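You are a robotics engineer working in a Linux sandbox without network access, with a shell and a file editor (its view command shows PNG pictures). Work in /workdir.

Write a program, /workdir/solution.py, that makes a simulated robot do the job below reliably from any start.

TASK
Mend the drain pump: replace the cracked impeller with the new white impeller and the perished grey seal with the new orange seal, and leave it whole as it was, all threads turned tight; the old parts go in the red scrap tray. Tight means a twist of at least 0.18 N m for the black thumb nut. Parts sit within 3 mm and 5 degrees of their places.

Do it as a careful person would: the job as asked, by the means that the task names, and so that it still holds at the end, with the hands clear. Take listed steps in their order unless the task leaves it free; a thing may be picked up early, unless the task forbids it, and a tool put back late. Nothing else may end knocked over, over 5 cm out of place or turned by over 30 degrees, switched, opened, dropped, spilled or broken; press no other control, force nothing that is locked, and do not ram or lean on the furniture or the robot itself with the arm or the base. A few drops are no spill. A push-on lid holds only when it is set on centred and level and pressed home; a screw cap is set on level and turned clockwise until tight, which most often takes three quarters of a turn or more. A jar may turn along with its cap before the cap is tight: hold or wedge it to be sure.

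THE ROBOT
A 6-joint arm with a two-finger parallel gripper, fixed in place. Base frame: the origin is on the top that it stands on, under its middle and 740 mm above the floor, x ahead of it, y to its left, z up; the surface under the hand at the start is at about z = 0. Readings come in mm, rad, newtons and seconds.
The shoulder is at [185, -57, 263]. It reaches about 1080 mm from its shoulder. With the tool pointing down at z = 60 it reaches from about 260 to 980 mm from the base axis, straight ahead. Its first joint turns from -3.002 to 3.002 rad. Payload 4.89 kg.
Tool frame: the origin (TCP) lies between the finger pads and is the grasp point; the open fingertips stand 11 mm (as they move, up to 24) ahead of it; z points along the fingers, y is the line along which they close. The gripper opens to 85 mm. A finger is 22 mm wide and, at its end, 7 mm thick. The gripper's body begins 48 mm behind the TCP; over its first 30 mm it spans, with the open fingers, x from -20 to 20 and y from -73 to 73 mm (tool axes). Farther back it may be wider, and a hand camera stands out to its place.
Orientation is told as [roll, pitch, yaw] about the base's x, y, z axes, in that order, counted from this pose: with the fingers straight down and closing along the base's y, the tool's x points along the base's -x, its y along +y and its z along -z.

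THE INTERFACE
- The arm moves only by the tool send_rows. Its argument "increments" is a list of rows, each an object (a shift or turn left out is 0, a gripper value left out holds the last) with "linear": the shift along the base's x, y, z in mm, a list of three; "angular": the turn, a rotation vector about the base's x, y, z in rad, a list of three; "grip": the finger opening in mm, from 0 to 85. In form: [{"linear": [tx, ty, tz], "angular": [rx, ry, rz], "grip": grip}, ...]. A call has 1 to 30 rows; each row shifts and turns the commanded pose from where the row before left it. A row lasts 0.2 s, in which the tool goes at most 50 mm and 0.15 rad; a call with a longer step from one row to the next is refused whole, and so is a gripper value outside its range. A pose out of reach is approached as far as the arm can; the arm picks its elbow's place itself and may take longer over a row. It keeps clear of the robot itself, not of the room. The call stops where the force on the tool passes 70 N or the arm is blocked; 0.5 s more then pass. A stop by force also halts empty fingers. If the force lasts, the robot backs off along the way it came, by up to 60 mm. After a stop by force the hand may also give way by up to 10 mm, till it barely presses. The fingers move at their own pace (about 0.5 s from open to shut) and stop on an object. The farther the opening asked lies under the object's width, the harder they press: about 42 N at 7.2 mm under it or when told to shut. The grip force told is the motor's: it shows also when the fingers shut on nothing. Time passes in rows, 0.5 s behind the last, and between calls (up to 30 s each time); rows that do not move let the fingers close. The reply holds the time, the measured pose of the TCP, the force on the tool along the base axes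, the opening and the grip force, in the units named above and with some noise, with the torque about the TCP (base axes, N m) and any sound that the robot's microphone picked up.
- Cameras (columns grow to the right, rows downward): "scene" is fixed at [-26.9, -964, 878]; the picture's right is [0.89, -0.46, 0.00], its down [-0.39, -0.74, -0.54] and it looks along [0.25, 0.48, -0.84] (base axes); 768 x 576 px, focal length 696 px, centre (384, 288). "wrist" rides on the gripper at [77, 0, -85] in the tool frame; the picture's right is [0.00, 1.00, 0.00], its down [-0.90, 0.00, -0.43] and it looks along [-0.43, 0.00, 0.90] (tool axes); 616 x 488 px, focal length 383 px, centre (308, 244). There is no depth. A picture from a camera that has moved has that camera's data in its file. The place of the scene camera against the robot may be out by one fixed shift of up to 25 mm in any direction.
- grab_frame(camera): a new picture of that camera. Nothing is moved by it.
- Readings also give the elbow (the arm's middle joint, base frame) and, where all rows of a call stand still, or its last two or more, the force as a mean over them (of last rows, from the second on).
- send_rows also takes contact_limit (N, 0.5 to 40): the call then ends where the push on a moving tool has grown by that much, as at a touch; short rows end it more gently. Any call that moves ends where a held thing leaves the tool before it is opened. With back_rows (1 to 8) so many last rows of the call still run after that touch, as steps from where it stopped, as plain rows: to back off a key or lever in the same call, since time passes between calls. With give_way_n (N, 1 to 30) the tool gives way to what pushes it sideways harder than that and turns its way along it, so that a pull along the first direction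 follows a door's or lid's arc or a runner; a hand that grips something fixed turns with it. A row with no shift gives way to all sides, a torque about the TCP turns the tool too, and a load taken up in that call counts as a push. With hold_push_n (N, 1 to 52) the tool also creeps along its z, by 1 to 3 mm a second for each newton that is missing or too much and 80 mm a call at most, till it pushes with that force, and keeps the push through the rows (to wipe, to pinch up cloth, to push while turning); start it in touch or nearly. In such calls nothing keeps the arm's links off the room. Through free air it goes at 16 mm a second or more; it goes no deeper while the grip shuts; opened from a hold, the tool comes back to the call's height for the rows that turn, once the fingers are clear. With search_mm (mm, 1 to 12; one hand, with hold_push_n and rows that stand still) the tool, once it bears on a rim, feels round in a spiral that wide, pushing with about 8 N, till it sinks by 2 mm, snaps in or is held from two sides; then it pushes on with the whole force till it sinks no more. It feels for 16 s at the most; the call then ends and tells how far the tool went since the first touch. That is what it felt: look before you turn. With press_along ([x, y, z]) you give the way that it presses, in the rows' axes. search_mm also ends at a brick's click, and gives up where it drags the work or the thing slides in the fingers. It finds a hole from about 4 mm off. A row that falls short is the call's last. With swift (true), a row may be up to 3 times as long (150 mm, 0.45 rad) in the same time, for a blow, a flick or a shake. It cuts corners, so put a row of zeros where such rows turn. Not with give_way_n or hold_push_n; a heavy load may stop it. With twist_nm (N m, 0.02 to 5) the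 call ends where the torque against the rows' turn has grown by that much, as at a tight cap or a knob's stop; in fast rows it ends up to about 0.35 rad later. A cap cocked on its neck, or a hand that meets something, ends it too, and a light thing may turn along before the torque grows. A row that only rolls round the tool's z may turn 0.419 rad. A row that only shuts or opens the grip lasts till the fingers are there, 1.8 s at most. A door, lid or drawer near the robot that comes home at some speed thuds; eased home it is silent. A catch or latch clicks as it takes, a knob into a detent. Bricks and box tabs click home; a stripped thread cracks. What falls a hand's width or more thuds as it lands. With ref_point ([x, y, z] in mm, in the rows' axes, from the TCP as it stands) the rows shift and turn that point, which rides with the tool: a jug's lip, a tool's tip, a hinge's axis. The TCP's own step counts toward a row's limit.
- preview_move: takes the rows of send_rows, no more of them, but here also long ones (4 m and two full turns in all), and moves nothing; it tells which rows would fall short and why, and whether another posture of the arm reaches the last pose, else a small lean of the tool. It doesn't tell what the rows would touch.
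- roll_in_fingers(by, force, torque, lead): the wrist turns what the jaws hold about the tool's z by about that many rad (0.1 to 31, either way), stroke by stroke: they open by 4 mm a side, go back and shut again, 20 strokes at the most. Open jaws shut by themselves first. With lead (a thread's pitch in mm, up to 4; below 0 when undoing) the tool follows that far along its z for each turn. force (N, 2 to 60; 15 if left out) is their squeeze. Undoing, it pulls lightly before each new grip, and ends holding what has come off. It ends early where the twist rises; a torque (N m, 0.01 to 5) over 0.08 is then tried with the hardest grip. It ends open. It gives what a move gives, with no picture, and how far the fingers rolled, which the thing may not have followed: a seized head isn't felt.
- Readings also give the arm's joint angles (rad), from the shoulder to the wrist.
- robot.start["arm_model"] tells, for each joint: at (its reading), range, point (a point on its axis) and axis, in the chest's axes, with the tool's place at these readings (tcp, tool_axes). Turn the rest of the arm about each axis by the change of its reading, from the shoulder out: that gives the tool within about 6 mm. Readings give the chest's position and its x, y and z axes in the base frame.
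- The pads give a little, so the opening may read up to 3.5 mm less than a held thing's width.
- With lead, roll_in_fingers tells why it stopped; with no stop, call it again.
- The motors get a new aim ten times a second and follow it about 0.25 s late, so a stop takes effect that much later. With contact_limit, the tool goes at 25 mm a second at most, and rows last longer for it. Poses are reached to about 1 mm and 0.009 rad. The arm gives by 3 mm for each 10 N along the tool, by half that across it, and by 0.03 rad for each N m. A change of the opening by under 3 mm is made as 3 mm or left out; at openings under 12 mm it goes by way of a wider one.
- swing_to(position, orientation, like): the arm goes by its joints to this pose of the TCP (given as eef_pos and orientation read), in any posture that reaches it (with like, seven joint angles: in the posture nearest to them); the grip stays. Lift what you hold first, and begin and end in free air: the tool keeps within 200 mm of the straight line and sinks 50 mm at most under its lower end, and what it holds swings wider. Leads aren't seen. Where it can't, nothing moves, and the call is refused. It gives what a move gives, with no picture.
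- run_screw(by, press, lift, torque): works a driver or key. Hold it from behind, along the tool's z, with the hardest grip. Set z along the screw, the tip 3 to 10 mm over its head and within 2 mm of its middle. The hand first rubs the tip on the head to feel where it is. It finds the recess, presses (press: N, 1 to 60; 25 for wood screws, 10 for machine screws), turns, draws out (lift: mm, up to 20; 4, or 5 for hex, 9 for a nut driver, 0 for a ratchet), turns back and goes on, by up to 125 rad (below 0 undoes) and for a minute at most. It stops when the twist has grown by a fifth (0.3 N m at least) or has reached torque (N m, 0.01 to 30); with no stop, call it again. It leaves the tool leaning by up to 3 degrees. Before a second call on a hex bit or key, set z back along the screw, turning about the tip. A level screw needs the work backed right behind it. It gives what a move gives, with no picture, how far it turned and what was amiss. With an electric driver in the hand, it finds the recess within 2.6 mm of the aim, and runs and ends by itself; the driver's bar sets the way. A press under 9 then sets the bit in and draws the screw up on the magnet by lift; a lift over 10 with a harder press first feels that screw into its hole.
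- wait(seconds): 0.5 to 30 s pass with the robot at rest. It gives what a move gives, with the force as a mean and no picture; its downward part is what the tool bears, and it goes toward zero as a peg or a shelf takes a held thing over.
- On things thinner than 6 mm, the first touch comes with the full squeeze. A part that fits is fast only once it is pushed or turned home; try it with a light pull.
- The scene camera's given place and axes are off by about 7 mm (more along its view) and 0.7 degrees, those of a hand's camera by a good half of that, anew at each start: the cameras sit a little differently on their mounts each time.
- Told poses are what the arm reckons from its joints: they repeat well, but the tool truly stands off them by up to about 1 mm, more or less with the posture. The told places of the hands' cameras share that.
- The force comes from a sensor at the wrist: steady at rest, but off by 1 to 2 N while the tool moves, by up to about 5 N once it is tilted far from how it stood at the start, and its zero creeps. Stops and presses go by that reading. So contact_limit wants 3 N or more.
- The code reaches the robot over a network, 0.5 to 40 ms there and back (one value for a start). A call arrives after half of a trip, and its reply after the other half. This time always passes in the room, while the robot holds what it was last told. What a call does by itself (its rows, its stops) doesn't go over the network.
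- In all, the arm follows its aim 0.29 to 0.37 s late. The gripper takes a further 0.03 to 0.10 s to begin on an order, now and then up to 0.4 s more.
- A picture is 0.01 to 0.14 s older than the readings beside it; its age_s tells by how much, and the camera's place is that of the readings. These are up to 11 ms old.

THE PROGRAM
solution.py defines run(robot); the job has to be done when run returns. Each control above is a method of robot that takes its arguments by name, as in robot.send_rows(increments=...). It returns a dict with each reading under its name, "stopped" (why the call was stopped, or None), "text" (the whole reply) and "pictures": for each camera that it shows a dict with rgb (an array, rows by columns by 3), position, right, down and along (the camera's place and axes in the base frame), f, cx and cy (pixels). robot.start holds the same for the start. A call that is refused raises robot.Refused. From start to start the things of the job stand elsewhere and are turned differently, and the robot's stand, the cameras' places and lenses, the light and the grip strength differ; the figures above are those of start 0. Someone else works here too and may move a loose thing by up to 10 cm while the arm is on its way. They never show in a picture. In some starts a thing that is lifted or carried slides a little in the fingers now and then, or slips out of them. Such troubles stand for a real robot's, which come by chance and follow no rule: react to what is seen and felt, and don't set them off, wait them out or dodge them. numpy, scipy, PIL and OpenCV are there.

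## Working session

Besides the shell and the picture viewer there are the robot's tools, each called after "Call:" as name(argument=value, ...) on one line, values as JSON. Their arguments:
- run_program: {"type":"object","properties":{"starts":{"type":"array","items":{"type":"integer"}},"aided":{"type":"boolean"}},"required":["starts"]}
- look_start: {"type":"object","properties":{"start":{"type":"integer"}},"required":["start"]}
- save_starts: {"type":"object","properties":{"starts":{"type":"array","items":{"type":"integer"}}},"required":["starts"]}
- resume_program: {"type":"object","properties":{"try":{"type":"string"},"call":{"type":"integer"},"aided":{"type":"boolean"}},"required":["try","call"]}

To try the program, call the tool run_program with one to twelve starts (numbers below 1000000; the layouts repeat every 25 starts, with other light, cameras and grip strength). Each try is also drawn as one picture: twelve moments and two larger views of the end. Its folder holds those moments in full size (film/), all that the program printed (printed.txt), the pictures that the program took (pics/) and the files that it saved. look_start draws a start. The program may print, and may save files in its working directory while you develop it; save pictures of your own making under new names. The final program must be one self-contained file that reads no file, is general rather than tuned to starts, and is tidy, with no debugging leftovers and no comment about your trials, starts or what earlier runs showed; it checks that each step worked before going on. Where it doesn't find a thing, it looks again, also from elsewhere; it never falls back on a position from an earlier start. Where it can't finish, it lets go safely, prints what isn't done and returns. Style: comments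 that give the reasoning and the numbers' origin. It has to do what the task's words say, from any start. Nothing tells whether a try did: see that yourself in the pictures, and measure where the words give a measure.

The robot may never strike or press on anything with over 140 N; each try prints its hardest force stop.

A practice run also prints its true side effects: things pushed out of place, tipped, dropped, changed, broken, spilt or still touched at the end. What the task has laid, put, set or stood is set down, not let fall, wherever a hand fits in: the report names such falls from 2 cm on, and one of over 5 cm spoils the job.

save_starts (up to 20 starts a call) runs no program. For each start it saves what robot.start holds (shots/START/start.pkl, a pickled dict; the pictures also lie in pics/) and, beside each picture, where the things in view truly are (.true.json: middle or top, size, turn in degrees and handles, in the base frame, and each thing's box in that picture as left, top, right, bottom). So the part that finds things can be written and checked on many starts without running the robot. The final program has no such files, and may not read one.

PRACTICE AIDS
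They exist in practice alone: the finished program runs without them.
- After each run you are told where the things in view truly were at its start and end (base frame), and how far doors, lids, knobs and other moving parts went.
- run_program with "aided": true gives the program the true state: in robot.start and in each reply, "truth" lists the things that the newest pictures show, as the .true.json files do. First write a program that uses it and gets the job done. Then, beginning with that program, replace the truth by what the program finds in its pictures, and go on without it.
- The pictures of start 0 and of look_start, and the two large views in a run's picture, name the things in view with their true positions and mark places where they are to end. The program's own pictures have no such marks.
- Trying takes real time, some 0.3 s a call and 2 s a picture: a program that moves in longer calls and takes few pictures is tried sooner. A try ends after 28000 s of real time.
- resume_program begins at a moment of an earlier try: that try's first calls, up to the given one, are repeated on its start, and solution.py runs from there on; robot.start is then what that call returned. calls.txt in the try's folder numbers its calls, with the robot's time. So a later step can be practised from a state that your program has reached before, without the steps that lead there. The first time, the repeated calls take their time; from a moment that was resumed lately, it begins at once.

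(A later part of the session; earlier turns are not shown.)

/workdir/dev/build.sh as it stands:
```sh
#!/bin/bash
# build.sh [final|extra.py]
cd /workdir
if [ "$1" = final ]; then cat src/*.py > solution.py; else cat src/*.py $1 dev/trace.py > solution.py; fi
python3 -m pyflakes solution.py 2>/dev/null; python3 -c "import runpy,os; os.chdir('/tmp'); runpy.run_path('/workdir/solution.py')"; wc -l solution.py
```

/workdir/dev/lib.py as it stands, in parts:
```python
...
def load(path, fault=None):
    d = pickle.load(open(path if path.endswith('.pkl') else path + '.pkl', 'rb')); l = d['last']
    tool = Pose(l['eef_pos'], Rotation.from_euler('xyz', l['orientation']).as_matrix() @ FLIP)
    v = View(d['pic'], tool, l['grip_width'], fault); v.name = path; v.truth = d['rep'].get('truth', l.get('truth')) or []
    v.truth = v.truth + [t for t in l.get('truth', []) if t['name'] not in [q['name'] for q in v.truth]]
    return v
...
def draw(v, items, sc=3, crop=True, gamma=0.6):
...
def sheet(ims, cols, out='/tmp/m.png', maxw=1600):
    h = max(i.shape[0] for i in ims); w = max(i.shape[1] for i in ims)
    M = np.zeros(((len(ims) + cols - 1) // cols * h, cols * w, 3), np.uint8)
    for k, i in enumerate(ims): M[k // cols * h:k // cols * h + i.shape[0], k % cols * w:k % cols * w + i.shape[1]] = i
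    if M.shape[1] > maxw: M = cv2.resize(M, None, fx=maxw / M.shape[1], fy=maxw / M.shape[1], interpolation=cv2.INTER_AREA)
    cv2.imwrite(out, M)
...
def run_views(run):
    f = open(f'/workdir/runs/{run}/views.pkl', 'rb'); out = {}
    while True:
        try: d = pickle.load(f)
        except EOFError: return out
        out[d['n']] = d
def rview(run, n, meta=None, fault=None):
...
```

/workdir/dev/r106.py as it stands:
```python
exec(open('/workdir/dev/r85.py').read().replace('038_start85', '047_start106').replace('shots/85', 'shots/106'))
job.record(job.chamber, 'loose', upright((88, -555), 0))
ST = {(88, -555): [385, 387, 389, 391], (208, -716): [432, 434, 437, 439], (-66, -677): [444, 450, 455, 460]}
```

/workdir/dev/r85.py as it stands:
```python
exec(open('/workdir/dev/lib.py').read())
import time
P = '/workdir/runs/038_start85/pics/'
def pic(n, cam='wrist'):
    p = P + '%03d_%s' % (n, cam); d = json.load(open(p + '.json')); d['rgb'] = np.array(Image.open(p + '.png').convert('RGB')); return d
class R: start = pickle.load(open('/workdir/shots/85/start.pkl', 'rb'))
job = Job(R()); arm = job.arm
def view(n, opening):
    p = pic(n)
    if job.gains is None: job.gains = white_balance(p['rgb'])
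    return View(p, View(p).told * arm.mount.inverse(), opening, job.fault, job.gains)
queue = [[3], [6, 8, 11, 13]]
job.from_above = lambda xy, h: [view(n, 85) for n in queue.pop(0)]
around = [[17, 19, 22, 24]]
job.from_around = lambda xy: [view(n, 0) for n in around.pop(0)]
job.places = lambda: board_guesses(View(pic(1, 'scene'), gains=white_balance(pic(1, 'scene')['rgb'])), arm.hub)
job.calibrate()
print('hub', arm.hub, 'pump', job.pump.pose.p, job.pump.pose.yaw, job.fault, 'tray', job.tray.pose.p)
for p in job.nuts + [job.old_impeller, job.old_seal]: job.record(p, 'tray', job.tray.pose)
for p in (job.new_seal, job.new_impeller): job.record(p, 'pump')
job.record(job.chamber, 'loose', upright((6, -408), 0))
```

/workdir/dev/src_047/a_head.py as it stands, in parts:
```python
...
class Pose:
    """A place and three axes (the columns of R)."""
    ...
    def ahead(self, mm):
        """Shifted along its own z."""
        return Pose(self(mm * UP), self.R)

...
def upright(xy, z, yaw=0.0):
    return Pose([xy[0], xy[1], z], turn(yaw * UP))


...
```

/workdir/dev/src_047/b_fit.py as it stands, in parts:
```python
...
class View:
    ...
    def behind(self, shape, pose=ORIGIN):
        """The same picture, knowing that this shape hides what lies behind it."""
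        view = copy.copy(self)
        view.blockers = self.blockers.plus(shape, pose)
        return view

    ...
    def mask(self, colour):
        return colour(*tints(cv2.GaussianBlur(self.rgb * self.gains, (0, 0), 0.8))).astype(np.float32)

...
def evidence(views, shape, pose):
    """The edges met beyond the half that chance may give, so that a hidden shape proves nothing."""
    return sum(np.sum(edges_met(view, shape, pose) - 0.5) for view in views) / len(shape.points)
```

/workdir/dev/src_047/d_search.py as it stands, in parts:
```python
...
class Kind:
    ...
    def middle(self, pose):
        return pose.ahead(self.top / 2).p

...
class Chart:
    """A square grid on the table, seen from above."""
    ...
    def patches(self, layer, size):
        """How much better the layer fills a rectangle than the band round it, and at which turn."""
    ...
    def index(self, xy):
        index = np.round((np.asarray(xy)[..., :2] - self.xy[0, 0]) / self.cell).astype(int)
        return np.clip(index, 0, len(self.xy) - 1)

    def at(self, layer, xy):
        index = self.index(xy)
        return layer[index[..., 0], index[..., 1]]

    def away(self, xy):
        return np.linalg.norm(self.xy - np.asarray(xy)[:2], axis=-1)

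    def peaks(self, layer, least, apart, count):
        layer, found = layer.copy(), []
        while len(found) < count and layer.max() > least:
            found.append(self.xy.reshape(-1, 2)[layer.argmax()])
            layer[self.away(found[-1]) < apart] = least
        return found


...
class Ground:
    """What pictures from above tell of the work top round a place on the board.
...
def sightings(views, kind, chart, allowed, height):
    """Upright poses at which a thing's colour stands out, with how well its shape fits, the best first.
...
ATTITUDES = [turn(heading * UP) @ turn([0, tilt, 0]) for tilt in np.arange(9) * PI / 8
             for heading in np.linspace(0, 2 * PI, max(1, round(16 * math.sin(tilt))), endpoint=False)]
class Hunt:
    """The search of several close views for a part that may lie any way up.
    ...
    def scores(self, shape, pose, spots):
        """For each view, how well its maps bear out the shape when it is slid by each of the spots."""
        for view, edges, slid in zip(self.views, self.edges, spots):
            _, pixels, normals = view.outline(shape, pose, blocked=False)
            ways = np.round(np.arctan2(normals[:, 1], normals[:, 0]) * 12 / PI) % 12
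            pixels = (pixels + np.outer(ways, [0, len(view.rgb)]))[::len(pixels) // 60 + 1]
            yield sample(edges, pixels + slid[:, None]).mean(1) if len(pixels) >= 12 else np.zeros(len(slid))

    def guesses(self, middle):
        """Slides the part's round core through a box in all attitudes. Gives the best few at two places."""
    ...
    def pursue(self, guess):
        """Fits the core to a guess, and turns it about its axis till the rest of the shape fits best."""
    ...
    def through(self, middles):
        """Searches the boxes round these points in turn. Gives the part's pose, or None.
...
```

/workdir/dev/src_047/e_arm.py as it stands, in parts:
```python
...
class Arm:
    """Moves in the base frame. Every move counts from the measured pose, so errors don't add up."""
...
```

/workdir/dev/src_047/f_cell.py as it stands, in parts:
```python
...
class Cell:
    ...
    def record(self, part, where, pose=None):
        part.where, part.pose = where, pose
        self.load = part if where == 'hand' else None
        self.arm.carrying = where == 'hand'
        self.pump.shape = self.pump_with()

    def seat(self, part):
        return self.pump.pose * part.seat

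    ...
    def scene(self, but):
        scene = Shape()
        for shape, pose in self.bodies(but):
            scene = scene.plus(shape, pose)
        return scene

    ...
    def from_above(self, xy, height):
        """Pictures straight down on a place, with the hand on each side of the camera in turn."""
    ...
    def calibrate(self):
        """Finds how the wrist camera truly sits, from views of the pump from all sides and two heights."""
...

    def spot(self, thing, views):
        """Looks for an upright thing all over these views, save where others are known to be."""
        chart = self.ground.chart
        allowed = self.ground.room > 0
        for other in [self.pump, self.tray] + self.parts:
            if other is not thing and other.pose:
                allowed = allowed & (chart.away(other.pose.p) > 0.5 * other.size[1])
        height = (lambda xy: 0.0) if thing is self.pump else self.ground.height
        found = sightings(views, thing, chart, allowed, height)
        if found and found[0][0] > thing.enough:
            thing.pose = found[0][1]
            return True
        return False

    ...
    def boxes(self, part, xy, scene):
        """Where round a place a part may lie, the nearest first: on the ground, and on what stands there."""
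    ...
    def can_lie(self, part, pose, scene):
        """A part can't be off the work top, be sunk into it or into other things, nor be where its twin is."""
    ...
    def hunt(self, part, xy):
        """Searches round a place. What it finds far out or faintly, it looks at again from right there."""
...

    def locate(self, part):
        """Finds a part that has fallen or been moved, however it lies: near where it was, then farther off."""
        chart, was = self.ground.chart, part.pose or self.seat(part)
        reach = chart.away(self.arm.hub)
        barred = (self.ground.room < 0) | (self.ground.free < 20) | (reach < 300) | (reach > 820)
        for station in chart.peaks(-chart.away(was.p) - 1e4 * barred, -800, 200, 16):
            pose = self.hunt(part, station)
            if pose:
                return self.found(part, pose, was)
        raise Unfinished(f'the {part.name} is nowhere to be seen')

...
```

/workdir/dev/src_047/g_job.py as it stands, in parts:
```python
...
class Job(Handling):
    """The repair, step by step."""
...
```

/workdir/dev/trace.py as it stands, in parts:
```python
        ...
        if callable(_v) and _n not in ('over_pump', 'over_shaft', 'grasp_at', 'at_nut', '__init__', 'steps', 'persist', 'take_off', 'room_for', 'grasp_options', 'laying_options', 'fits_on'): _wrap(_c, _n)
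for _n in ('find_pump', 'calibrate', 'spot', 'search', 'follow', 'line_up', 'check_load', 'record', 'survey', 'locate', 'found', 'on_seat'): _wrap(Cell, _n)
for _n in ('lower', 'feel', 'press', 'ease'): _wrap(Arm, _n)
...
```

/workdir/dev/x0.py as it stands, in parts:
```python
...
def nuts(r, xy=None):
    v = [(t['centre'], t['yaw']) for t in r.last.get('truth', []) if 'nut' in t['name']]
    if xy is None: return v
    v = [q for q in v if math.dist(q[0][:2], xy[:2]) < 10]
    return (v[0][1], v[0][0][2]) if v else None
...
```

```bash
cd /workdir && cat > /tmp/q.py <<'E'
exec(open('/workdir/dev/r106.py').read())
g = job.ground; part = job.chamber; scene = job.scene(part)
print('gains', job.gains)
allv = {n: view(n, 0).behind(scene) for ns in ST.values() for n in ns}
good = [allv[n] for n in (434, 439, 387, 389, 455, 460)]
h = Hunt(good, part, lambda p: True); t = time.time()
pose = h.through([np.array([100, -780, 40.])]); print(pose and (part.middle(pose), pose.tilt), h.merit, time.time() - t)
views = [allv[n] for n in ST[(208, -716)]]
h = Hunt(views, part, lambda p: True)
for q in h.guesses(np.array([100, -780, 40.])): print('guess', part.middle(q), q.R[:, 2], [round(float(s[0]), 2) for s in h.scores(part.core, q, np.zeros((4, 1, 2)))])
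if pose:
    print('true axis', pose.R[:, 2], job.can_lie(part, pose, scene))
    for xy, ns in ST.items():
        views = [allv[n] for n in ns]; h = Hunt(views, part, lambda p: True)
        print(xy, [round(float(s[0]), 2) for s in h.scores(part.core, pose, np.zeros((4, 1, 2)))], [round(evidence([v], part.shape, pose), 2) for v in views])
    sheet([draw(v, [(part.shape, pose)]) for v in good], 3)
    pickle.dump((pose.p, pose.R), open('/tmp/p106.pkl', 'wb'))
else:
    sheet([(v.mask(is_grey)[..., None] * [255, 255, 255]).astype(np.uint8) for v in good], 3)
E
python3 /tmp/q.py
```

```text
hub [60.1  0.2] pump [ 304.12 -431.63    0.  ] -2.3197156191530213 [ 0.29 -0.37  9.2   0.    0.   -0.  ] tray [ 269.83 -692.15    9.  ]
gains [0.99 1.   1.01]
(array([  94.55, -763.96,   36.01]), 2.386588930265617) 0.7112831858407079 12.335877180099487
guess [  91.78 -780.28   26.  ] [-0.19 -0.33 -0.92] [0.43, 0.37, 0.33, 0.4]
guess [  87.8  -780.28   37.92] [-0.46 -0.53 -0.71] [0.6, 0.42, 0.26, 0.45]
guess [  83.83 -776.31   29.97] [-0.68 -0.2  -0.71] [0.57, 0.32, 0.34, 0.45]
guess [ 103.69 -784.25   53.8 ] [ 0.29 -0.64  0.71] [0.66, 0.38, 0.33, 0.44]
guess [  87.8  -772.34   26.  ] [-0.38  0.   -0.92] [0.47, 0.24, 0.29, 0.4]
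true axis [-0.26  0.64 -0.73] True
(88, -555) [0.81, 0.58, 0.64, 0.0] [np.float64(0.05), np.float64(0.02), np.float64(0.12), np.float64(-0.0)]
(208, -716) [0.71, 0.69, 0.5, 0.73] [np.float64(0.06), np.float64(0.2), np.float64(0.08), np.float64(0.16)]
(-66, -677) [0.0, 0.18, 0.6, 0.61] [np.float64(0.01), np.float64(0.03), np.float64(0.07), np.float64(0.15)]
```

View /tmp/m.png

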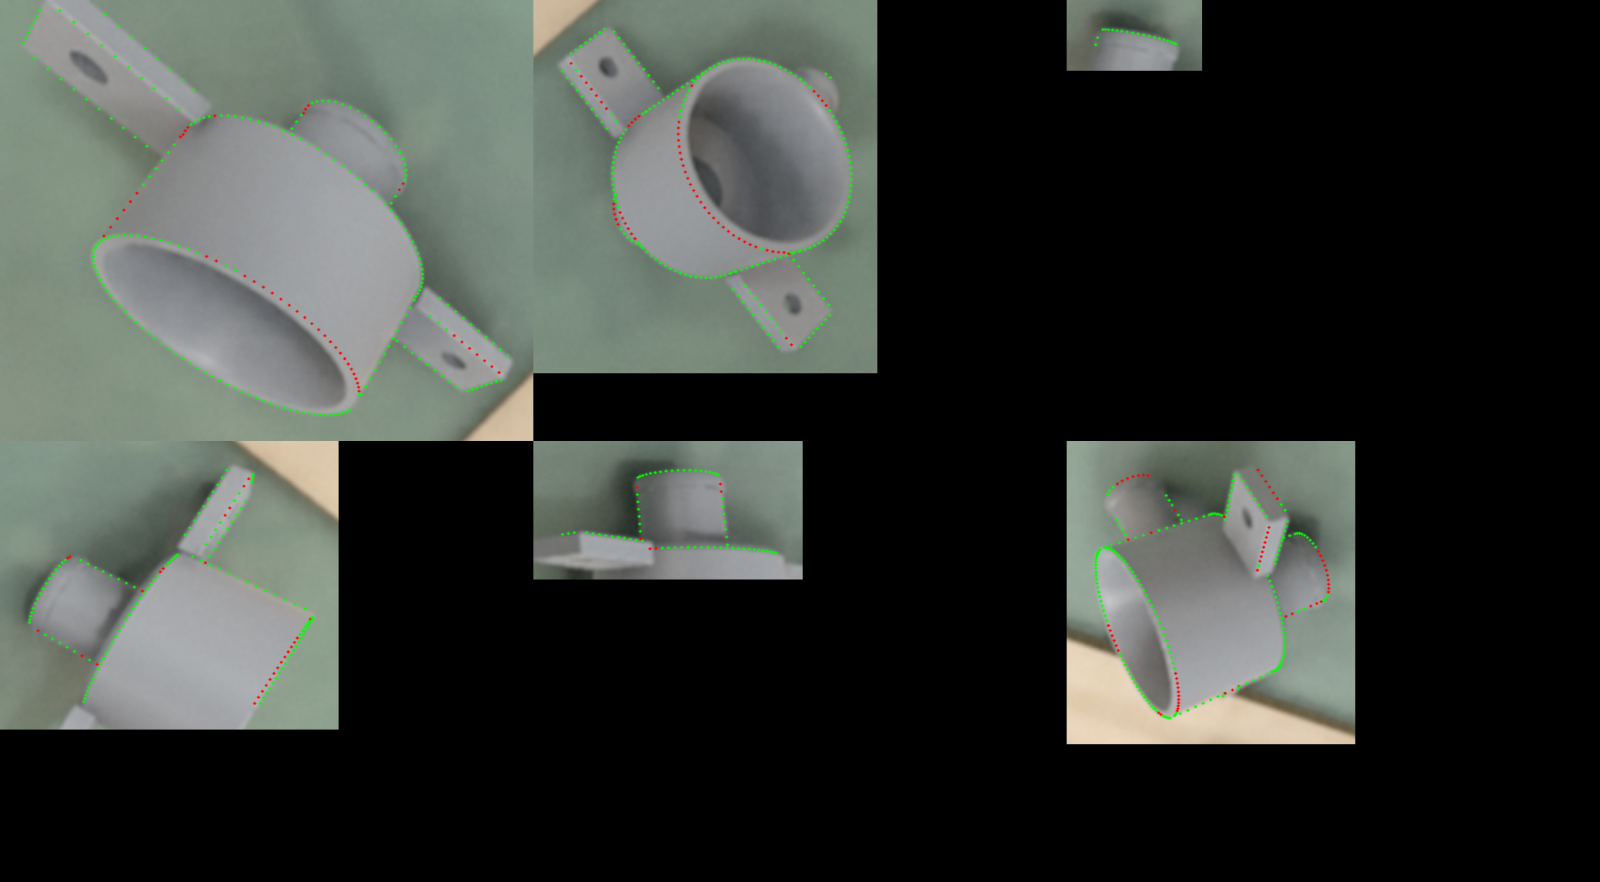

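```bash
cd /workdir && python3 - <<'E'
p='src/f_cell.py'; s=open(p).read()
old=s[s.index("    def spot(self, thing, views):"):s.index("        if found and found[0][0] > thing.enough:")]
new='''    def vacant(self, thing):
        """The mask of where a thing may be: on the work top, save where others are known to be."""
        allowed = self.ground.room > 0
        for other in [self.pump, self.tray] + self.parts:
            if other is not thing and other.pose:
                allowed = allowed & (self.ground.chart.away(other.pose.p) > 0.5 * other.size[1])
        return allowed

    def spot(self, thing, views):
        """Looks for an upright thing all over these views."""
        height = (lambda xy: 0.0) if thing is self.pump else self.ground.height
        found = sightings(views, thing, self.ground.chart, self.vacant(thing), height)
'''
s=s.replace(old,new)
old=s[s.index("    def locate(self, part):"):s.index("            pose = self.hunt(part, station)")]
new='''    def stations(self, part, was):
        """Where to search: where the part was, then where its colour stands out from above, then all over."""
        ground, chart = self.ground, self.ground.chart
        reach = chart.away(self.arm.hub)
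        barred = (ground.room < 0) | (ground.free < 20) | (reach < 300) | (reach > 820)
        grid = chart.peaks(-chart.away(was) - 1e4 * barred, -800, 150, 24)
        yield from grid[:1]
        paint = chart.paint(list(self.from_above(was, 560)), part.colour, part.level)
        for xy in chart.peaks(chart.patches(paint, part.size)[0] * self.vacant(part), 0.1, 100, 3):
            yield from chart.peaks(-chart.away(xy) - 1e4 * barred, -100, 1, 1)
        yield from grid[1:]

    def locate(self, part):
        """Finds a part that has fallen or been moved, however it lies."""
        was = part.pose or self.seat(part)
        for station in self.stations(part, was.p):
'''
s=s.replace(old,new)
open(p,'w').write(s)
E
awk 'length>120' src/*.py
cat > dev/h5.py <<'E'


# ---- harness: goes on from the moment at which the chamber has slipped out on its way back ----
def _setup(self):
    for p in self.nuts + [self.chamber]: self.record(p, 'loose')
    for p in self.scrap: self.record(p, 'tray')
    for p in (self.new_seal, self.new_impeller): self.record(p, 'pump')
    spot = self.spot
    self.spot = lambda t, v: t in (self.new_seal, self.new_impeller) or spot(t, v)
    self.calibrate(); del self.spot
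    self.nuts[0].pose, self.nuts[1].pose = upright((131, -433), 0), upright((396, -525), 9)
    self.old_impeller.pose, self.old_seal.pose = upright((270, -731), 13), upright((270, -665), 13)
    self.chamber.pose = upright((88, -555), 100)
Job.setup = _setup
Job.steps = lambda self: [('setup', self.setup, ()), ('locate', self.locate, (self.chamber,)), ('fit', self.put_on, (self.chamber,))]
E
sed -i "s/'survey', 'locate', 'found', 'on_seat'/'survey', 'locate', 'hunt', 'found', 'on_seat'/" dev/trace.py
dev/build.sh dev/h5.py; grep -n "grab_frame" runs/047_start106/calls.txt | tail -52 | head -6; sed -n 338,350p runs/047_start106/calls.txt
```

```text
1969 solution.py
312:312 533.9 s grab_frame
315:315 536.2 s grab_frame
328:328 556.2 s grab_frame
334:334 563.2 s grab_frame
340:340 574.7 s grab_frame
342:342 578.0 s grab_frame
338 570.6 s send_rows
339 574.7 s send_rows
340 574.7 s grab_frame
341 578.0 s send_rows
342 578.0 s grab_frame
343 581.4 s send_rows
344 581.4 s grab_frame
345 584.7 s send_rows
346 584.7 s grab_frame
347 608.1 s send_rows
348 608.2 s grab_frame
349 611.5 s send_rows
350 611.5 s grab_frame
```

Call:
resume_program(try="047_start106", call=339, aided=true)

```text
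start 106: the program ran to its end; ended at 575 s after 0 calls; force stops 0; side effects: none; picture: runs/049_start106/film.png
truly, at the start (base frame, mm): pump motor middle [304.0, -432.0, 70.0], turned -133.0 degrees; new orange seal middle [358.0, -267.0, 15.0], turned 151.0 degrees; grey pump chamber middle [294.0, -423.0, 110.0], turned -133.0 degrees; new white impeller middle [218.0, -256.0, 21.0], turned 110.0 degrees; black thumb nut middle [341.0, -392.0, 126.0], turned -133.0 degrees; black thumb nut middle [267.0, -472.0, 126.0], turned -133.0 degrees; tray top [269.0, -693.0, 13.0], turned -91.0 degrees; pump repair board middle [321.0, -484.0, 5.0], turned -91.0 degrees; red scrap tray middle [269.0, -693.0, 23.0], turned -91.0 degrees
truly, at the end (base frame, mm): pump motor middle [304.0, -432.0, 70.0], turned -133.0 degrees; new orange seal middle [304.0, -433.0, 81.0], turned -85.0 degrees; grey pump chamber middle [91.0, -775.0, 28.0], turned 177.0 degrees; new white impeller middle [304.0, -432.0, 100.0], turned 137.0 degrees; black thumb nut middle [131.0, -433.0, 9.0], turned -55.0 degrees; black thumb nut middle [396.0, -525.0, 18.0], turned -45.0 degrees; cracked impeller middle [270.0, -731.0, 25.0], turned -90.0 degrees; perished grey seal middle [270.0, -665.0, 19.0], turned -151.0 degrees; tray top [269.0, -693.0, 13.0], turned -91.0 degrees; red scrap tray middle [269.0, -693.0, 23.0], turned -91.0 degrees; pump repair board middle [321.0, -484.0, 5.0], turned -91.0 degrees
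ution.py", line 1398, in __init__
    super().__init__(robot)
    ~~~~~~~~~~~~~~~~^^^^^^^
  File "solution.py", line 1962, in _new
    def _new(self, robot): _JOB[0] = self; _init(self, robot)
                                           ~~~~~^^^^^^^^^^^^^
  File "solution.py", line 1099, in __init__
    self.robot, self.arm = robot, Arm(robot)
                                  ~~~^^^^^^^
  File "solution.py", line 813, in __init__
    self.mount = self.tool.inverse() * View(start['pictures']['wrist']).told
                                            ~~~~~~~~~~~~~~~~~^^^^^^^^^
KeyError: 'wrist'

t 0 wall 1106 cpu 1 calls 0
```

```bash
cd /workdir && cat >> dev/h5.py <<'E'
_ainit = Arm.__init__
def _anew(self, robot):
    robot.start = dict(robot.start, pictures=robot._r.grab_frame(camera='wrist')['pictures'])
    _ainit(self, robot)
Arm.__init__ = _anew
E
dev/build.sh dev/h5.py
```

```text
1974 solution.py
```

Call:
resume_program(try="047_start106", call=339, aided=true)

```text
start 106: the program ran to its end; ended at 1353 s after 276 calls; force stops 0; side effects: none; picture: runs/050_start106/film.png
truly, at the start (base frame, mm): pump motor middle [304.0, -432.0, 70.0], turned -133.0 degrees; new orange seal middle [358.0, -267.0, 15.0], turned 151.0 degrees; grey pump chamber middle [294.0, -423.0, 110.0], turned -133.0 degrees; new white impeller middle [218.0, -256.0, 21.0], turned 110.0 degrees; black thumb nut middle [341.0, -392.0, 126.0], turned -133.0 degrees; black thumb nut middle [267.0, -472.0, 126.0], turned -133.0 degrees; tray top [269.0, -693.0, 13.0], turned -91.0 degrees; pump repair board middle [321.0, -484.0, 5.0], turned -91.0 degrees; red scrap tray middle [269.0, -693.0, 23.0], turned -91.0 degrees
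truly, at the end (base frame, mm): pump motor middle [304.0, -432.0, 70.0], turned -133.0 degrees; new orange seal middle [304.0, -433.0, 81.0], turned -85.0 degrees; grey pump chamber middle [91.0, -775.0, 28.0], turned 177.0 degrees; new white impeller middle [304.0, -432.0, 100.0], turned 137.0 degrees; black thumb nut middle [131.0, -433.0, 9.0], turned -55.0 degrees; black thumb nut middle [396.0, -525.0, 18.0], turned -45.0 degrees; cracked impeller middle [270.0, -731.0, 25.0], turned -90.0 degrees; perished grey seal middle [270.0, -665.0, 19.0], turned -151.0 degrees; tray top [269.0, -693.0, 13.0], turned -91.0 degrees; drain pump leaflet middle [594.0, -441.0, 133.0], turned -91.0 degrees
Stopped: the chamber is nowhere to be seen. Not done: locate; fit.
t 1353 wall 1466 cpu 390 calls 275
```

```bash
cd /workdir && grep "hunt" runs/050_start106/log.txt | cut -c1-120 | head -40; cat > dev/r106b.py <<'E'
exec(open('/workdir/dev/r106.py').read())
meta = run_views('050_start106'); print([(n, round(d['tool'][0][2])) for n, d in meta.items()][:26])
E
python3 dev/r106b.py
```

```text
  21  608.2 w  53  > hunt chamber [88.37, -555.74]
  29  621.9 w  90   = hunt None 0.00 cpu 17
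  44  664.1 w 139  > hunt chamber [252.37, -551.74]
  53  677.6 w 191   = hunt None 0.00 cpu 30
  53  677.6 w 191  > hunt chamber [116.37, -739.74]
  61  719.8 w 263   = hunt None 0.00 cpu 15
  61  719.8 w 263  > hunt chamber [240.37, -239.74]
  73  753.7 w 327   = hunt None 0.00 cpu 19
  73  753.7 w 327  > hunt chamber [-11.63, -443.74]
  93  798.5 w 395   = hunt None 0.00 cpu 8
  93  798.5 w 395  > hunt chamber [152.37, -419.74]
 101  818.8 w 449   = hunt None 0.00 cpu 28
 101  818.8 w 449  > hunt chamber [-47.63, -619.74]
 121  873.5 w 528   = hunt None 0.00 cpu 8
 121  873.5 w 528  > hunt chamber [200.37, -655.74]
 129  893.7 w 577   = hunt None 0.00 cpu 19
 129  893.7 w 577  > hunt chamber [64.37, -719.74]
 137  924.6 w 632   = hunt None 0.00 cpu 13
 137  924.6 w 632  > hunt chamber [264.37, -519.74]
 145  950.1 w 708   = hunt None 0.00 cpu 39
 145  950.1 w 708  > hunt chamber [52.37, -307.74]
 165 1004.7 w 794   = hunt None 0.00 cpu 9
 165 1004.7 w 794  > hunt chamber [188.37, -807.74]
 173 1027.4 w 846   = hunt None 0.00 cpu 16
 173 1027.4 w 846  > hunt chamber [296.37, -371.74]
 181 1057.1 w 919   = hunt None 0.00 cpu 29
 181 1057.1 w 919  > hunt chamber [352.37, -643.74]
 189 1098.3 w 997   = hunt None 0.00 cpu 19
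 189 1098.3 w 997  > hunt chamber [408.37, -475.74]
 197 1129.6 w1065   = hunt None 0.00 cpu 25
 197 1129.6 w1065  > hunt chamber [-95.63, -279.74]
 217 1176.3 w1137   = hunt None 0.00 cpu 4
 217 1176.3 w1137  > hunt chamber [260.37, -223.74]
 229 1201.5 w1189   = hunt None 0.00 cpu 16
 229 1201.5 w1189  > hunt chamber [440.37, -327.74]
 237 1229.0 w1254   = hunt None 0.00 cpu 27
 237 1229.0 w1254  > hunt chamber [496.37, -687.74]
 245 1269.2 w1320   = hunt None 0.00 cpu 10
 245 1269.2 w1320  > hunt chamber [404.37, -179.74]
 253 1293.6 w1367   = hunt None 0.00 cpu 12
hub [60.1  0.2] pump [ 304.12 -431.63    0.  ] -2.3197156191530213 [ 0.29 -0.37  9.2   0.    0.   -0.  ] tray [ 269.83 -692.15    9.  ]
[(1, 254), (4, 472), (6, 471), (8, 471), (10, 471), (12, 471), (15, 254), (17, 215), (19, 215), (21, 255), (23, 255), (25, 214), (27, 216), (29, 255), (35, 451), (40, 452), (42, 452), (44, 451), (47, 255), (49, 215), (51, 215), (53, 256), (55, 255), (57, 215), (59, 215), (61, 255)]
```

```bash
cd /workdir && cat src/c_models.py | sed -n 1,62p; cat > /tmp/q.py <<'E'
exec(open('/workdir/dev/r106.py').read())
meta = run_views('050_start106'); part = job.chamber; scene = job.scene(part)
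true = Pose(*pickle.load(open('/tmp/p106.pkl', 'rb')))
for xy, ns in {(116.4, -739.7): (55, 57, 59, 61), (64.4, -719.7): (131, 133, 135, 137)}.items():
    views = [rview('050_start106', n, meta).behind(scene) for n in ns]
    h = Hunt(views, part, lambda p: True)
    sc = lambda q: np.array([float(s[0]) for s in h.scores(part.core, q, np.zeros((4, 1, 2)))])
    print('true', part.middle(true), true.R[:, 2], sc(true), evidence(views, part.shape, true))
    att = sorted(ATTITUDES, key=lambda a: -a[:, 2] @ true.R[:, 2])[:3]
    for a in att:
        best = max(((sc(Pose(part.middle(true) + d, a).ahead(-35)).mean(), d) for d in itertools.product((-4, 0, 4), repeat=3)))
        q = Pose(part.middle(true) + best[1], a).ahead(-35); h.merit = 0; h.pursue(q)
        print('  near att', round(math.acos(a[:, 2] @ true.R[:, 2]), 2), best, h.merit)
    for m in list(job.boxes(part, np.array(xy), scene))[:9]:
        for q in h.guesses(m):
            h.merit = -9; h.pursue(q)
            print('   box', m, 'guess', part.middle(q), q.R[:, 2], round(sc(q).mean(), 2), round(h.merit, 2))
    if xy[0] > 100:
        sheet([np.repeat((255 * e.reshape(12, 488, 616).max(0)).astype(np.uint8)[..., None], 3, 2) for e in h.edges] + [v.rgb.astype(np.uint8)[..., ::-1] for v in views], 4)
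E
python3 /tmp/q.py
```

```text
# The things as measured in the wrist camera's pictures, in mm. Each has its origin in the middle
# of its underside, save the motor, whose heights count from the table. The studs lie along the
# pump's x, the outlet points along its -y.
BOARD, FLANGE, BOSS, SHAFT, EAR, STUD_TOP, STUD_X = 9.0, 75.0, 85.0, 104.0, 117.0, 131.0, 54.0
IMPELLER_SEAT, TRAY_FLOOR, LEAFLET = 88.0, 4.0, 270.0
THREAD = 6.0  # a nut rises by this much before its thread lets go
LEAD = 1.0  # and by this much in one turn

# What is round in the chamber and in an impeller; the search begins with that.
POT = Shape().rod(33.1, 0, 39.8).rod(15.1, 42, 69.8, rims=[69.8]).circle(12.2, 69.8)
HUB = Shape().rod(19.1, 0, 1.8).rod(7.55, 1.8, 22.7, rims=[22.7]).circle(6.3, 24.7)
NUT = Shape().rod(13.55, 7.3, 16.6).rod(8.35, 0.3, 7.3, rims=[0.3]).circle(3.1, 0).circle(3.1, 18)
SEAL = Shape().tube(23.3, 27.85, 1.6, 11.4)


def make_motor():
    shape = Shape().block(rectangle(-84.9, 84.9, -59.8, 59.8), BOARD, 23)
    half = [(68, -14), (68, 14), (22, 40), (-22, 40)]
    shape.block(half + [(-x, -y) for x, y in half], 70, 73.8)
    shape.solid(rectangle(-28, 28, -53, -20), 25, 62).solid(rectangle(-33, 33, -25, 25), 21, 70)
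    shape.rod(22.7, FLANGE, 84.8, rims=[84.8]).solid(3 * compass(6), BOSS, SHAFT)
    for x in (-STUD_X, STUD_X):
        shape.rod(2.8, FLANGE, 129.5, Pose([x, 0, 0]), rims=[129.5])
    return shape


def make_chamber():
    shape = Shape().plus(POT)
    for side in (-1, 1):
        ear = [(side * 34, -12), (side * 66.2, -12), (side * 66.2, 12), (side * 34, 12)]
        shape.solid(ear, 35, 41.8).circle(4.1, 41.8, Pose([side * STUD_X, 0, 0]))
        for z in (35, 41.8):
            for a, b in zip(ear, ear[1:]):
                shape.line([*a, z], [*b, z])
    outlet = Pose([0, 0, 24.8], turn([PI / 2, 0, 0]))
    return shape.rod(10.1, 33, 54, outlet, rims=[]).solid(11 * compass(24), 54, 59, outlet).circle(9.7, 60.1, outlet)


def make_impeller():
    shape, vane = HUB, Shape().solid(rectangle(7, 18.7, -1.2, 1.2), 2, 12.4)
    for y in (-1.2, 1.2):
        vane.line([7.5, y, 12.4], [18.7, y, 12.4]).line([18.7, y, 2.6], [18.7, y, 12.4])
    for k in range(4):
        shape = shape.plus(vane, upright((0, 0), 0, k * PI / 2))
    return shape


def make_tray():
    shape = Shape().solid(rectangle(-72, 72, -57, 57), 0, TRAY_FLOOR)
    for k, (along, out) in enumerate([(75, 60), (60, 75)] * 2):
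        wall = Shape().solid(rectangle(-along, along, out - 2.4, out), 0, 27.1)
        for y in (out - 2.4, out):
            wall.line([13 - along, y, 27.1], [along - 13, y, 27.1])  # the corners are rounded
        shape = shape.plus(wall, upright((0, 0), 0, k * PI / 2))
    return shape


MOTOR, CHAMBER, IMPELLER, TRAY = make_motor(), make_chamber(), make_impeller(), make_tray()
hub [60.1  0.2] pump [ 304.12 -431.63    0.  ] -2.3197156191530213 [ 0.29 -0.37  9.2   0.    0.   -0.  ] tray [ 269.83 -692.15    9.  ]
true [  94.55 -763.96   36.01] [-0.26  0.64 -0.73] [0.76 0.7  0.7  0.71] 0.7511061946902655
  near att 0.17 (np.float64(0.5714071094989777), (4, 0, 0)) 0.7511061946902655
  near att 0.23 (np.float64(0.43337277323007584), (-4, 0, 0)) 0.7533185840707964
  near att 0.37 (np.float64(0.4455447122454643), (0, -4, -4)) 0.7511061946902655
   box [ 116.4 -739.7   48. ] guess [  96.26 -763.81   34.  ] [-0.1   0.7  -0.71] 0.58 0.75
   box [ 116.4 -739.7   48. ] guess [  96.26 -767.78   49.89] [-0.19  0.33 -0.92] 0.38 0.76
   box [ 116.4 -739.7   48. ] guess [  96.26 -775.73   34.  ] [ 0.  0. -1.] 0.32 -0.43
   box [ 116.4 -739.7   48. ] guess [  96.26 -779.7    34.  ] [-0.19 -0.33 -0.92] 0.43 -0.4
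   box [ 116.4 -739.7   48. ] guess [ 100.23 -779.7    34.  ] [ 0.19 -0.33 -0.92] 0.41 -0.41
true [  94.55 -763.96   36.01] [-0.26  0.64 -0.73] [0.73 0.71 0.68 0.65] 0.7323008849557522
  near att 0.17 (np.float64(0.5245020538568497), (4, 0, -4)) 0.702433628318584
  near att 0.23 (np.float64(0.39964767545461655), (-4, 0, 4)) 0.706858407079646
  near att 0.37 (np.float64(0.39128606021404266), (0, -4, -4)) 0.7046460176991151
   box [  64.4 -799.7   48. ] guess [  91.92 -764.23   37.97] [-0.46  0.53 -0.71] 0.41 0.7
   box [  64.4 -799.7   48. ] guess [ 103.84 -784.09   53.86] [ 0.29 -0.64  0.71] 0.44 -0.29
   box [  64.4 -799.7   48. ] guess [ 103.84 -776.15   34.  ] [ 0.19 -0.33 -0.92] 0.43 -0.46
   box [  64.4 -799.7   48. ] guess [  95.9  -776.15   34.  ] [-0.19 -0.33 -0.92] 0.37 -0.43
   box [  64.4 -799.7   48. ] guess [  87.95 -776.15   49.89] [-0.75 -0.54 -0.38] 0.23 -0.65
```

View /tmp/m.png

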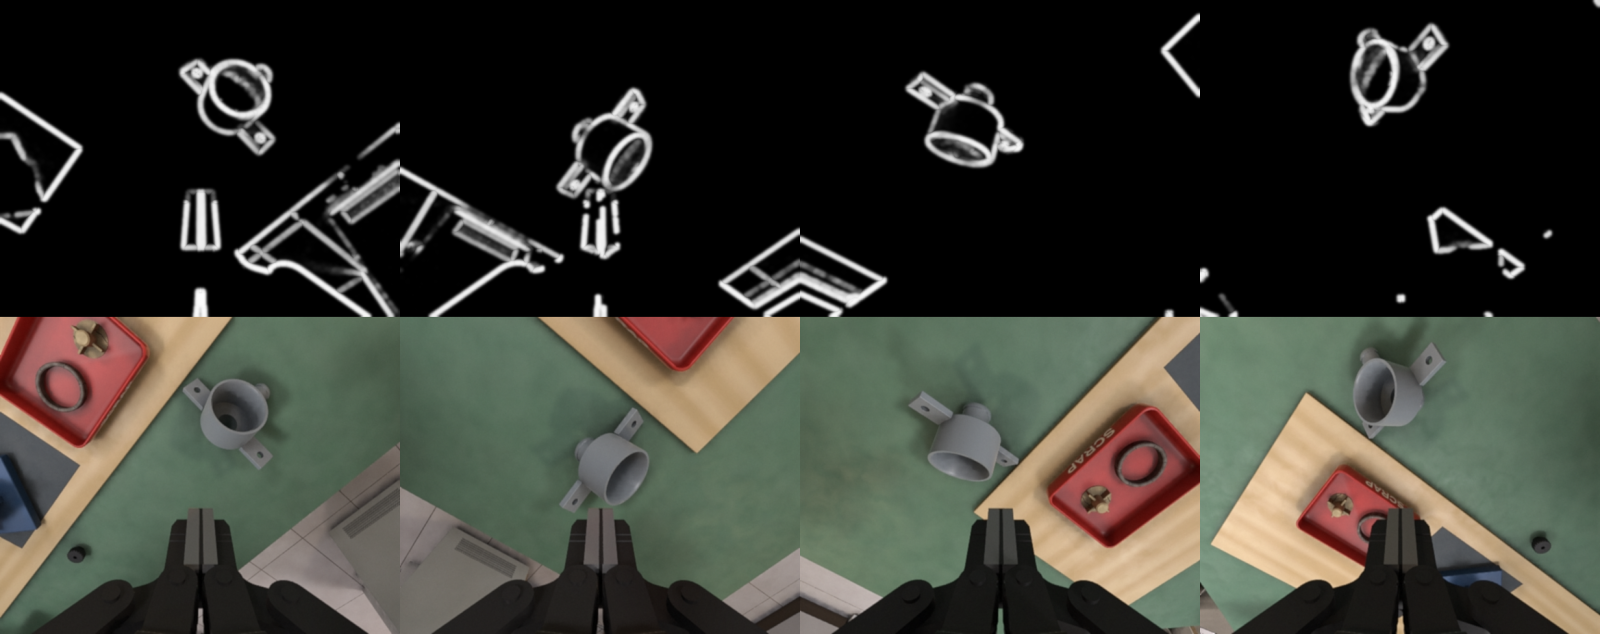

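```bash
cd /workdir && cat > /tmp/q.py <<'E'
exec(open('/workdir/dev/r106.py').read())
meta = run_views('050_start106'); part = job.chamber; scene = job.scene(part)
true = Pose(*pickle.load(open('/tmp/p106.pkl', 'rb')))
print('ground of the whole try', job.ground.chart.at(job.ground.room, part.middle(true)), job.can_lie(part, true, scene))
pickle.dump({k: v for k, v in vars(job.ground).items() if k != 'chart'} | {'xy': job.ground.chart.xy}, open('/tmp/ground106.pkl', 'wb'))
g0 = job.ground
job.ground = Ground([rview('050_start106', n, meta) for n in (6, 8, 10, 12)], job.pump.pose.p, arm.hub)
print('ground of the harness', job.ground.chart.at(job.ground.room, part.middle(true)), job.can_lie(part, true, scene))
sheet([cv2.resize(np.dstack([(g.room > 0) * 120, (g.board > 0) * 200, (g.free > 0) * 100]).astype(np.uint8), None, fx=2, fy=2) for g in (g0, job.ground)], 2)
E
python3 /tmp/q.py
```

```text
hub [60.1  0.2] pump [ 304.12 -431.63    0.  ] -2.3197156191530213 [ 0.29 -0.37  9.2   0.    0.   -0.  ] tray [ 269.83 -692.15    9.  ]
ground of the whole try 58.325592 True
ground of the harness -11.2 False
```

View /tmp/m.png

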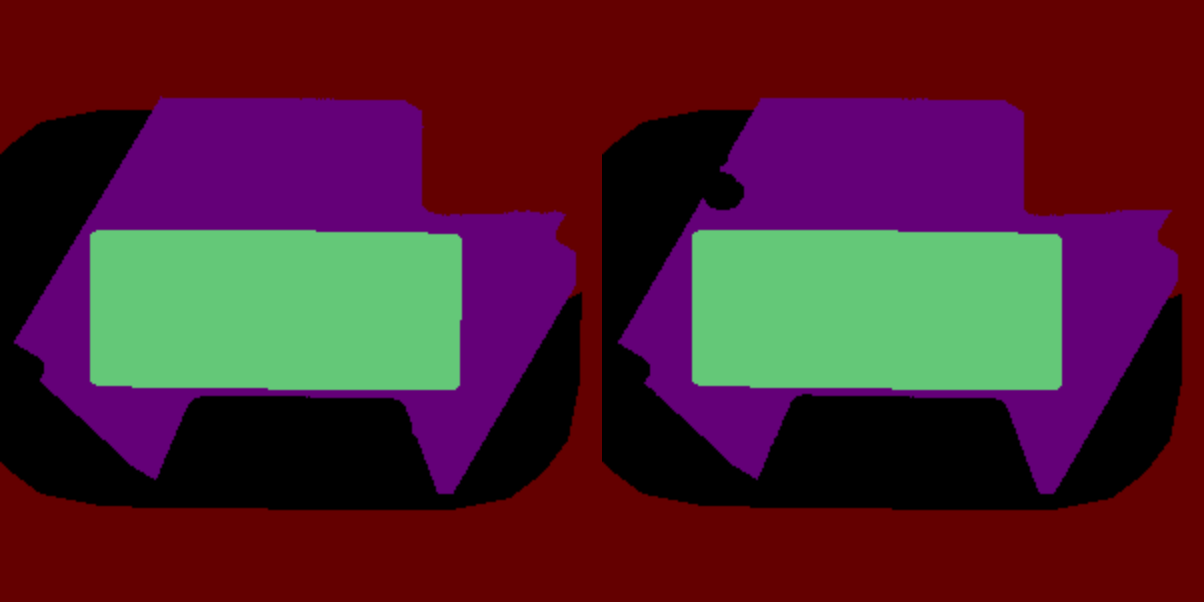

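```bash
cd /workdir && cat >> dev/h5.py <<'E'
_paint = Chart.paint
Chart.paint = lambda self, views, colour, z: np.maximum(_paint(self, views, colour, z), (colour is is_green) * (self.away((94, -764)) < 58)).astype(np.float32)
E
dev/build.sh dev/h5.py
```

```text
1976 solution.py
```

Call:
resume_program(try="047_start106", call=339, aided=true)

```text
start 106: the program ran to its end; ended at 990 s after 173 calls; force stops 0; side effects: none; picture: runs/051_start106/film.png
truly, at the start (base frame, mm): pump motor middle [304.0, -432.0, 70.0], turned -133.0 degrees; new orange seal middle [358.0, -267.0, 15.0], turned 151.0 degrees; grey pump chamber middle [294.0, -423.0, 110.0], turned -133.0 degrees; new white impeller middle [218.0, -256.0, 21.0], turned 110.0 degrees; black thumb nut middle [341.0, -392.0, 126.0], turned -133.0 degrees; black thumb nut middle [267.0, -472.0, 126.0], turned -133.0 degrees; tray top [269.0, -693.0, 13.0], turned -91.0 degrees; pump repair board middle [321.0, -484.0, 5.0], turned -91.0 degrees; red scrap tray middle [269.0, -693.0, 23.0], turned -91.0 degrees
truly, at the end (base frame, mm): pump motor middle [304.0, -432.0, 70.0], turned -133.0 degrees; grey pump chamber middle [313.0, -441.0, 110.0], turned 47.0 degrees; new white impeller middle [304.0, -432.0, 100.0], turned 137.0 degrees; black thumb nut middle [131.0, -433.0, 9.0], turned -55.0 degrees; black thumb nut middle [396.0, -525.0, 18.0], turned -45.0 degrees; cracked impeller middle [270.0, -731.0, 25.0], turned -90.0 degrees; perished grey seal middle [270.0, -665.0, 19.0], turned -151.0 degrees; tray top [269.0, -693.0, 13.0], turned -91.0 degrees; pump repair board middle [321.0, -484.0, 5.0], turned -91.0 degrees; drain pump leaflet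 middle [597.0, -440.0, 133.0], turned -92.0 degrees; red scrap tray middle [269.0, -693.0, 23.0], turned -91.0 degrees
Mishap: the picture doesn't show the chamber.
Mishap: the picture doesn't show the chamber.
The pump is mended.
t 990 wall 779 cpu 98 calls 172
```

```bash
cd /workdir && grep -m2 "find_pump" runs/051_start106/log.txt | cut -c1-160; grep "hunt\|TRUTH drain\|< best\|! line_up\|leant\|set_down\|> close_on\|follow False" runs/051_start106/log.txt | cut -c1-170 | head -60
```

```text
   0    0.0 w   6   > find_pump 
  12  594.8 w  33   < find_pump (<304.3 -432.7 0.0 y0.816 l0.000>, (View, View, View, View))
  13  597.1 w  35       TRUTH drain pump leaflet [([594.0, -441.0, 133.0], -91.0, 0)]
  21  608.2 w  56  > hunt chamber [88.3, -555.71]
  29  622.3 w  93   = hunt None 0.00 cpu 17
  44  664.9 w 144  > hunt chamber [252.3, -551.71]
  53  678.5 w 197   = hunt None 0.00 cpu 32
  53  678.5 w 197  > hunt chamber [92.3, -763.71]
  61  720.9 w 263   = hunt <103.3 -786.6 61.6 y-0.334 l0.762>v 0.81 cpu 8
  61  720.9 w 263  < hunt <103.3 -786.6 61.6 y-0.334 l0.762>v
  62  720.9 w 277    < best (<92.3 -735.5 34.4 y-1.619 l0.871>v, Grasp)
  66  748.3 w 300     < follow False
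  66  748.3 w 300    ! line_up Lost("the picture doesn't show the chamber")
  68  751.2 w 304   > hunt chamber [104.3, -787.71]
  78  769.4 w 344    = hunt <103.3 -786.8 61.5 y-0.342 l0.774>v 0.81 cpu 8
  78  769.4 w 344   < hunt <103.3 -786.8 61.5 y-0.342 l0.774>v
  79  769.4 w 359    < best (<100.7 -766.1 52.4 y-1.618 l0.995>v, Grasp)
  83  798.2 w 384     < follow False
  83  798.2 w 384    ! line_up Lost("the picture doesn't show the chamber")
  85  801.5 w 388   > hunt chamber [104.3, -787.71]
  95  820.3 w 428    = hunt <103.4 -786.7 61.5 y-0.340 l0.770>v 0.81 cpu 8
  95  820.3 w 428   < hunt <103.4 -786.7 61.5 y-0.340 l0.770>v
  96  820.3 w 444    < best (<96.3 -767.8 58.8 y-1.223 l0.722>v, Grasp)
 100  846.7 w 468    > close_on chamber Grasp <95.9 -767.0 58.8 y-1.223 l0.722>v <102.9 -786.0 61.5 y-0.340 l0.770>v
 109  857.9 w 492    < best (<423.9 -240.6 48.9 y0.528 l1.050>v)
 115  882.2 w 546    > set_down <421.6 -241.7 27.9 y-0.436 l0.607> loose
 122  893.0 w 579          TRUTH drain pump leaflet [([597.0, -440.0, 133.0], -92.0, 0)]
 122  893.0 w 579      > hunt chamber [420.3, -239.71]
 132  910.8 w 620       = hunt <423.0 -251.2 35.9 y-0.384 l0.975> 0.83 cpu 8
 132  910.8 w 620      < hunt <423.0 -251.2 35.9 y-0.384 l0.975>
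 135  910.8 w 633    < best (<358.9 -256.6 79.5 y-2.501 l0.975>v, Grasp)
 139  936.5 w 653    > close_on chamber Grasp <360.0 -257.2 79.5 y-2.499 l0.975>v <424.1 -251.7 35.9 y-0.382 l0.975>
```

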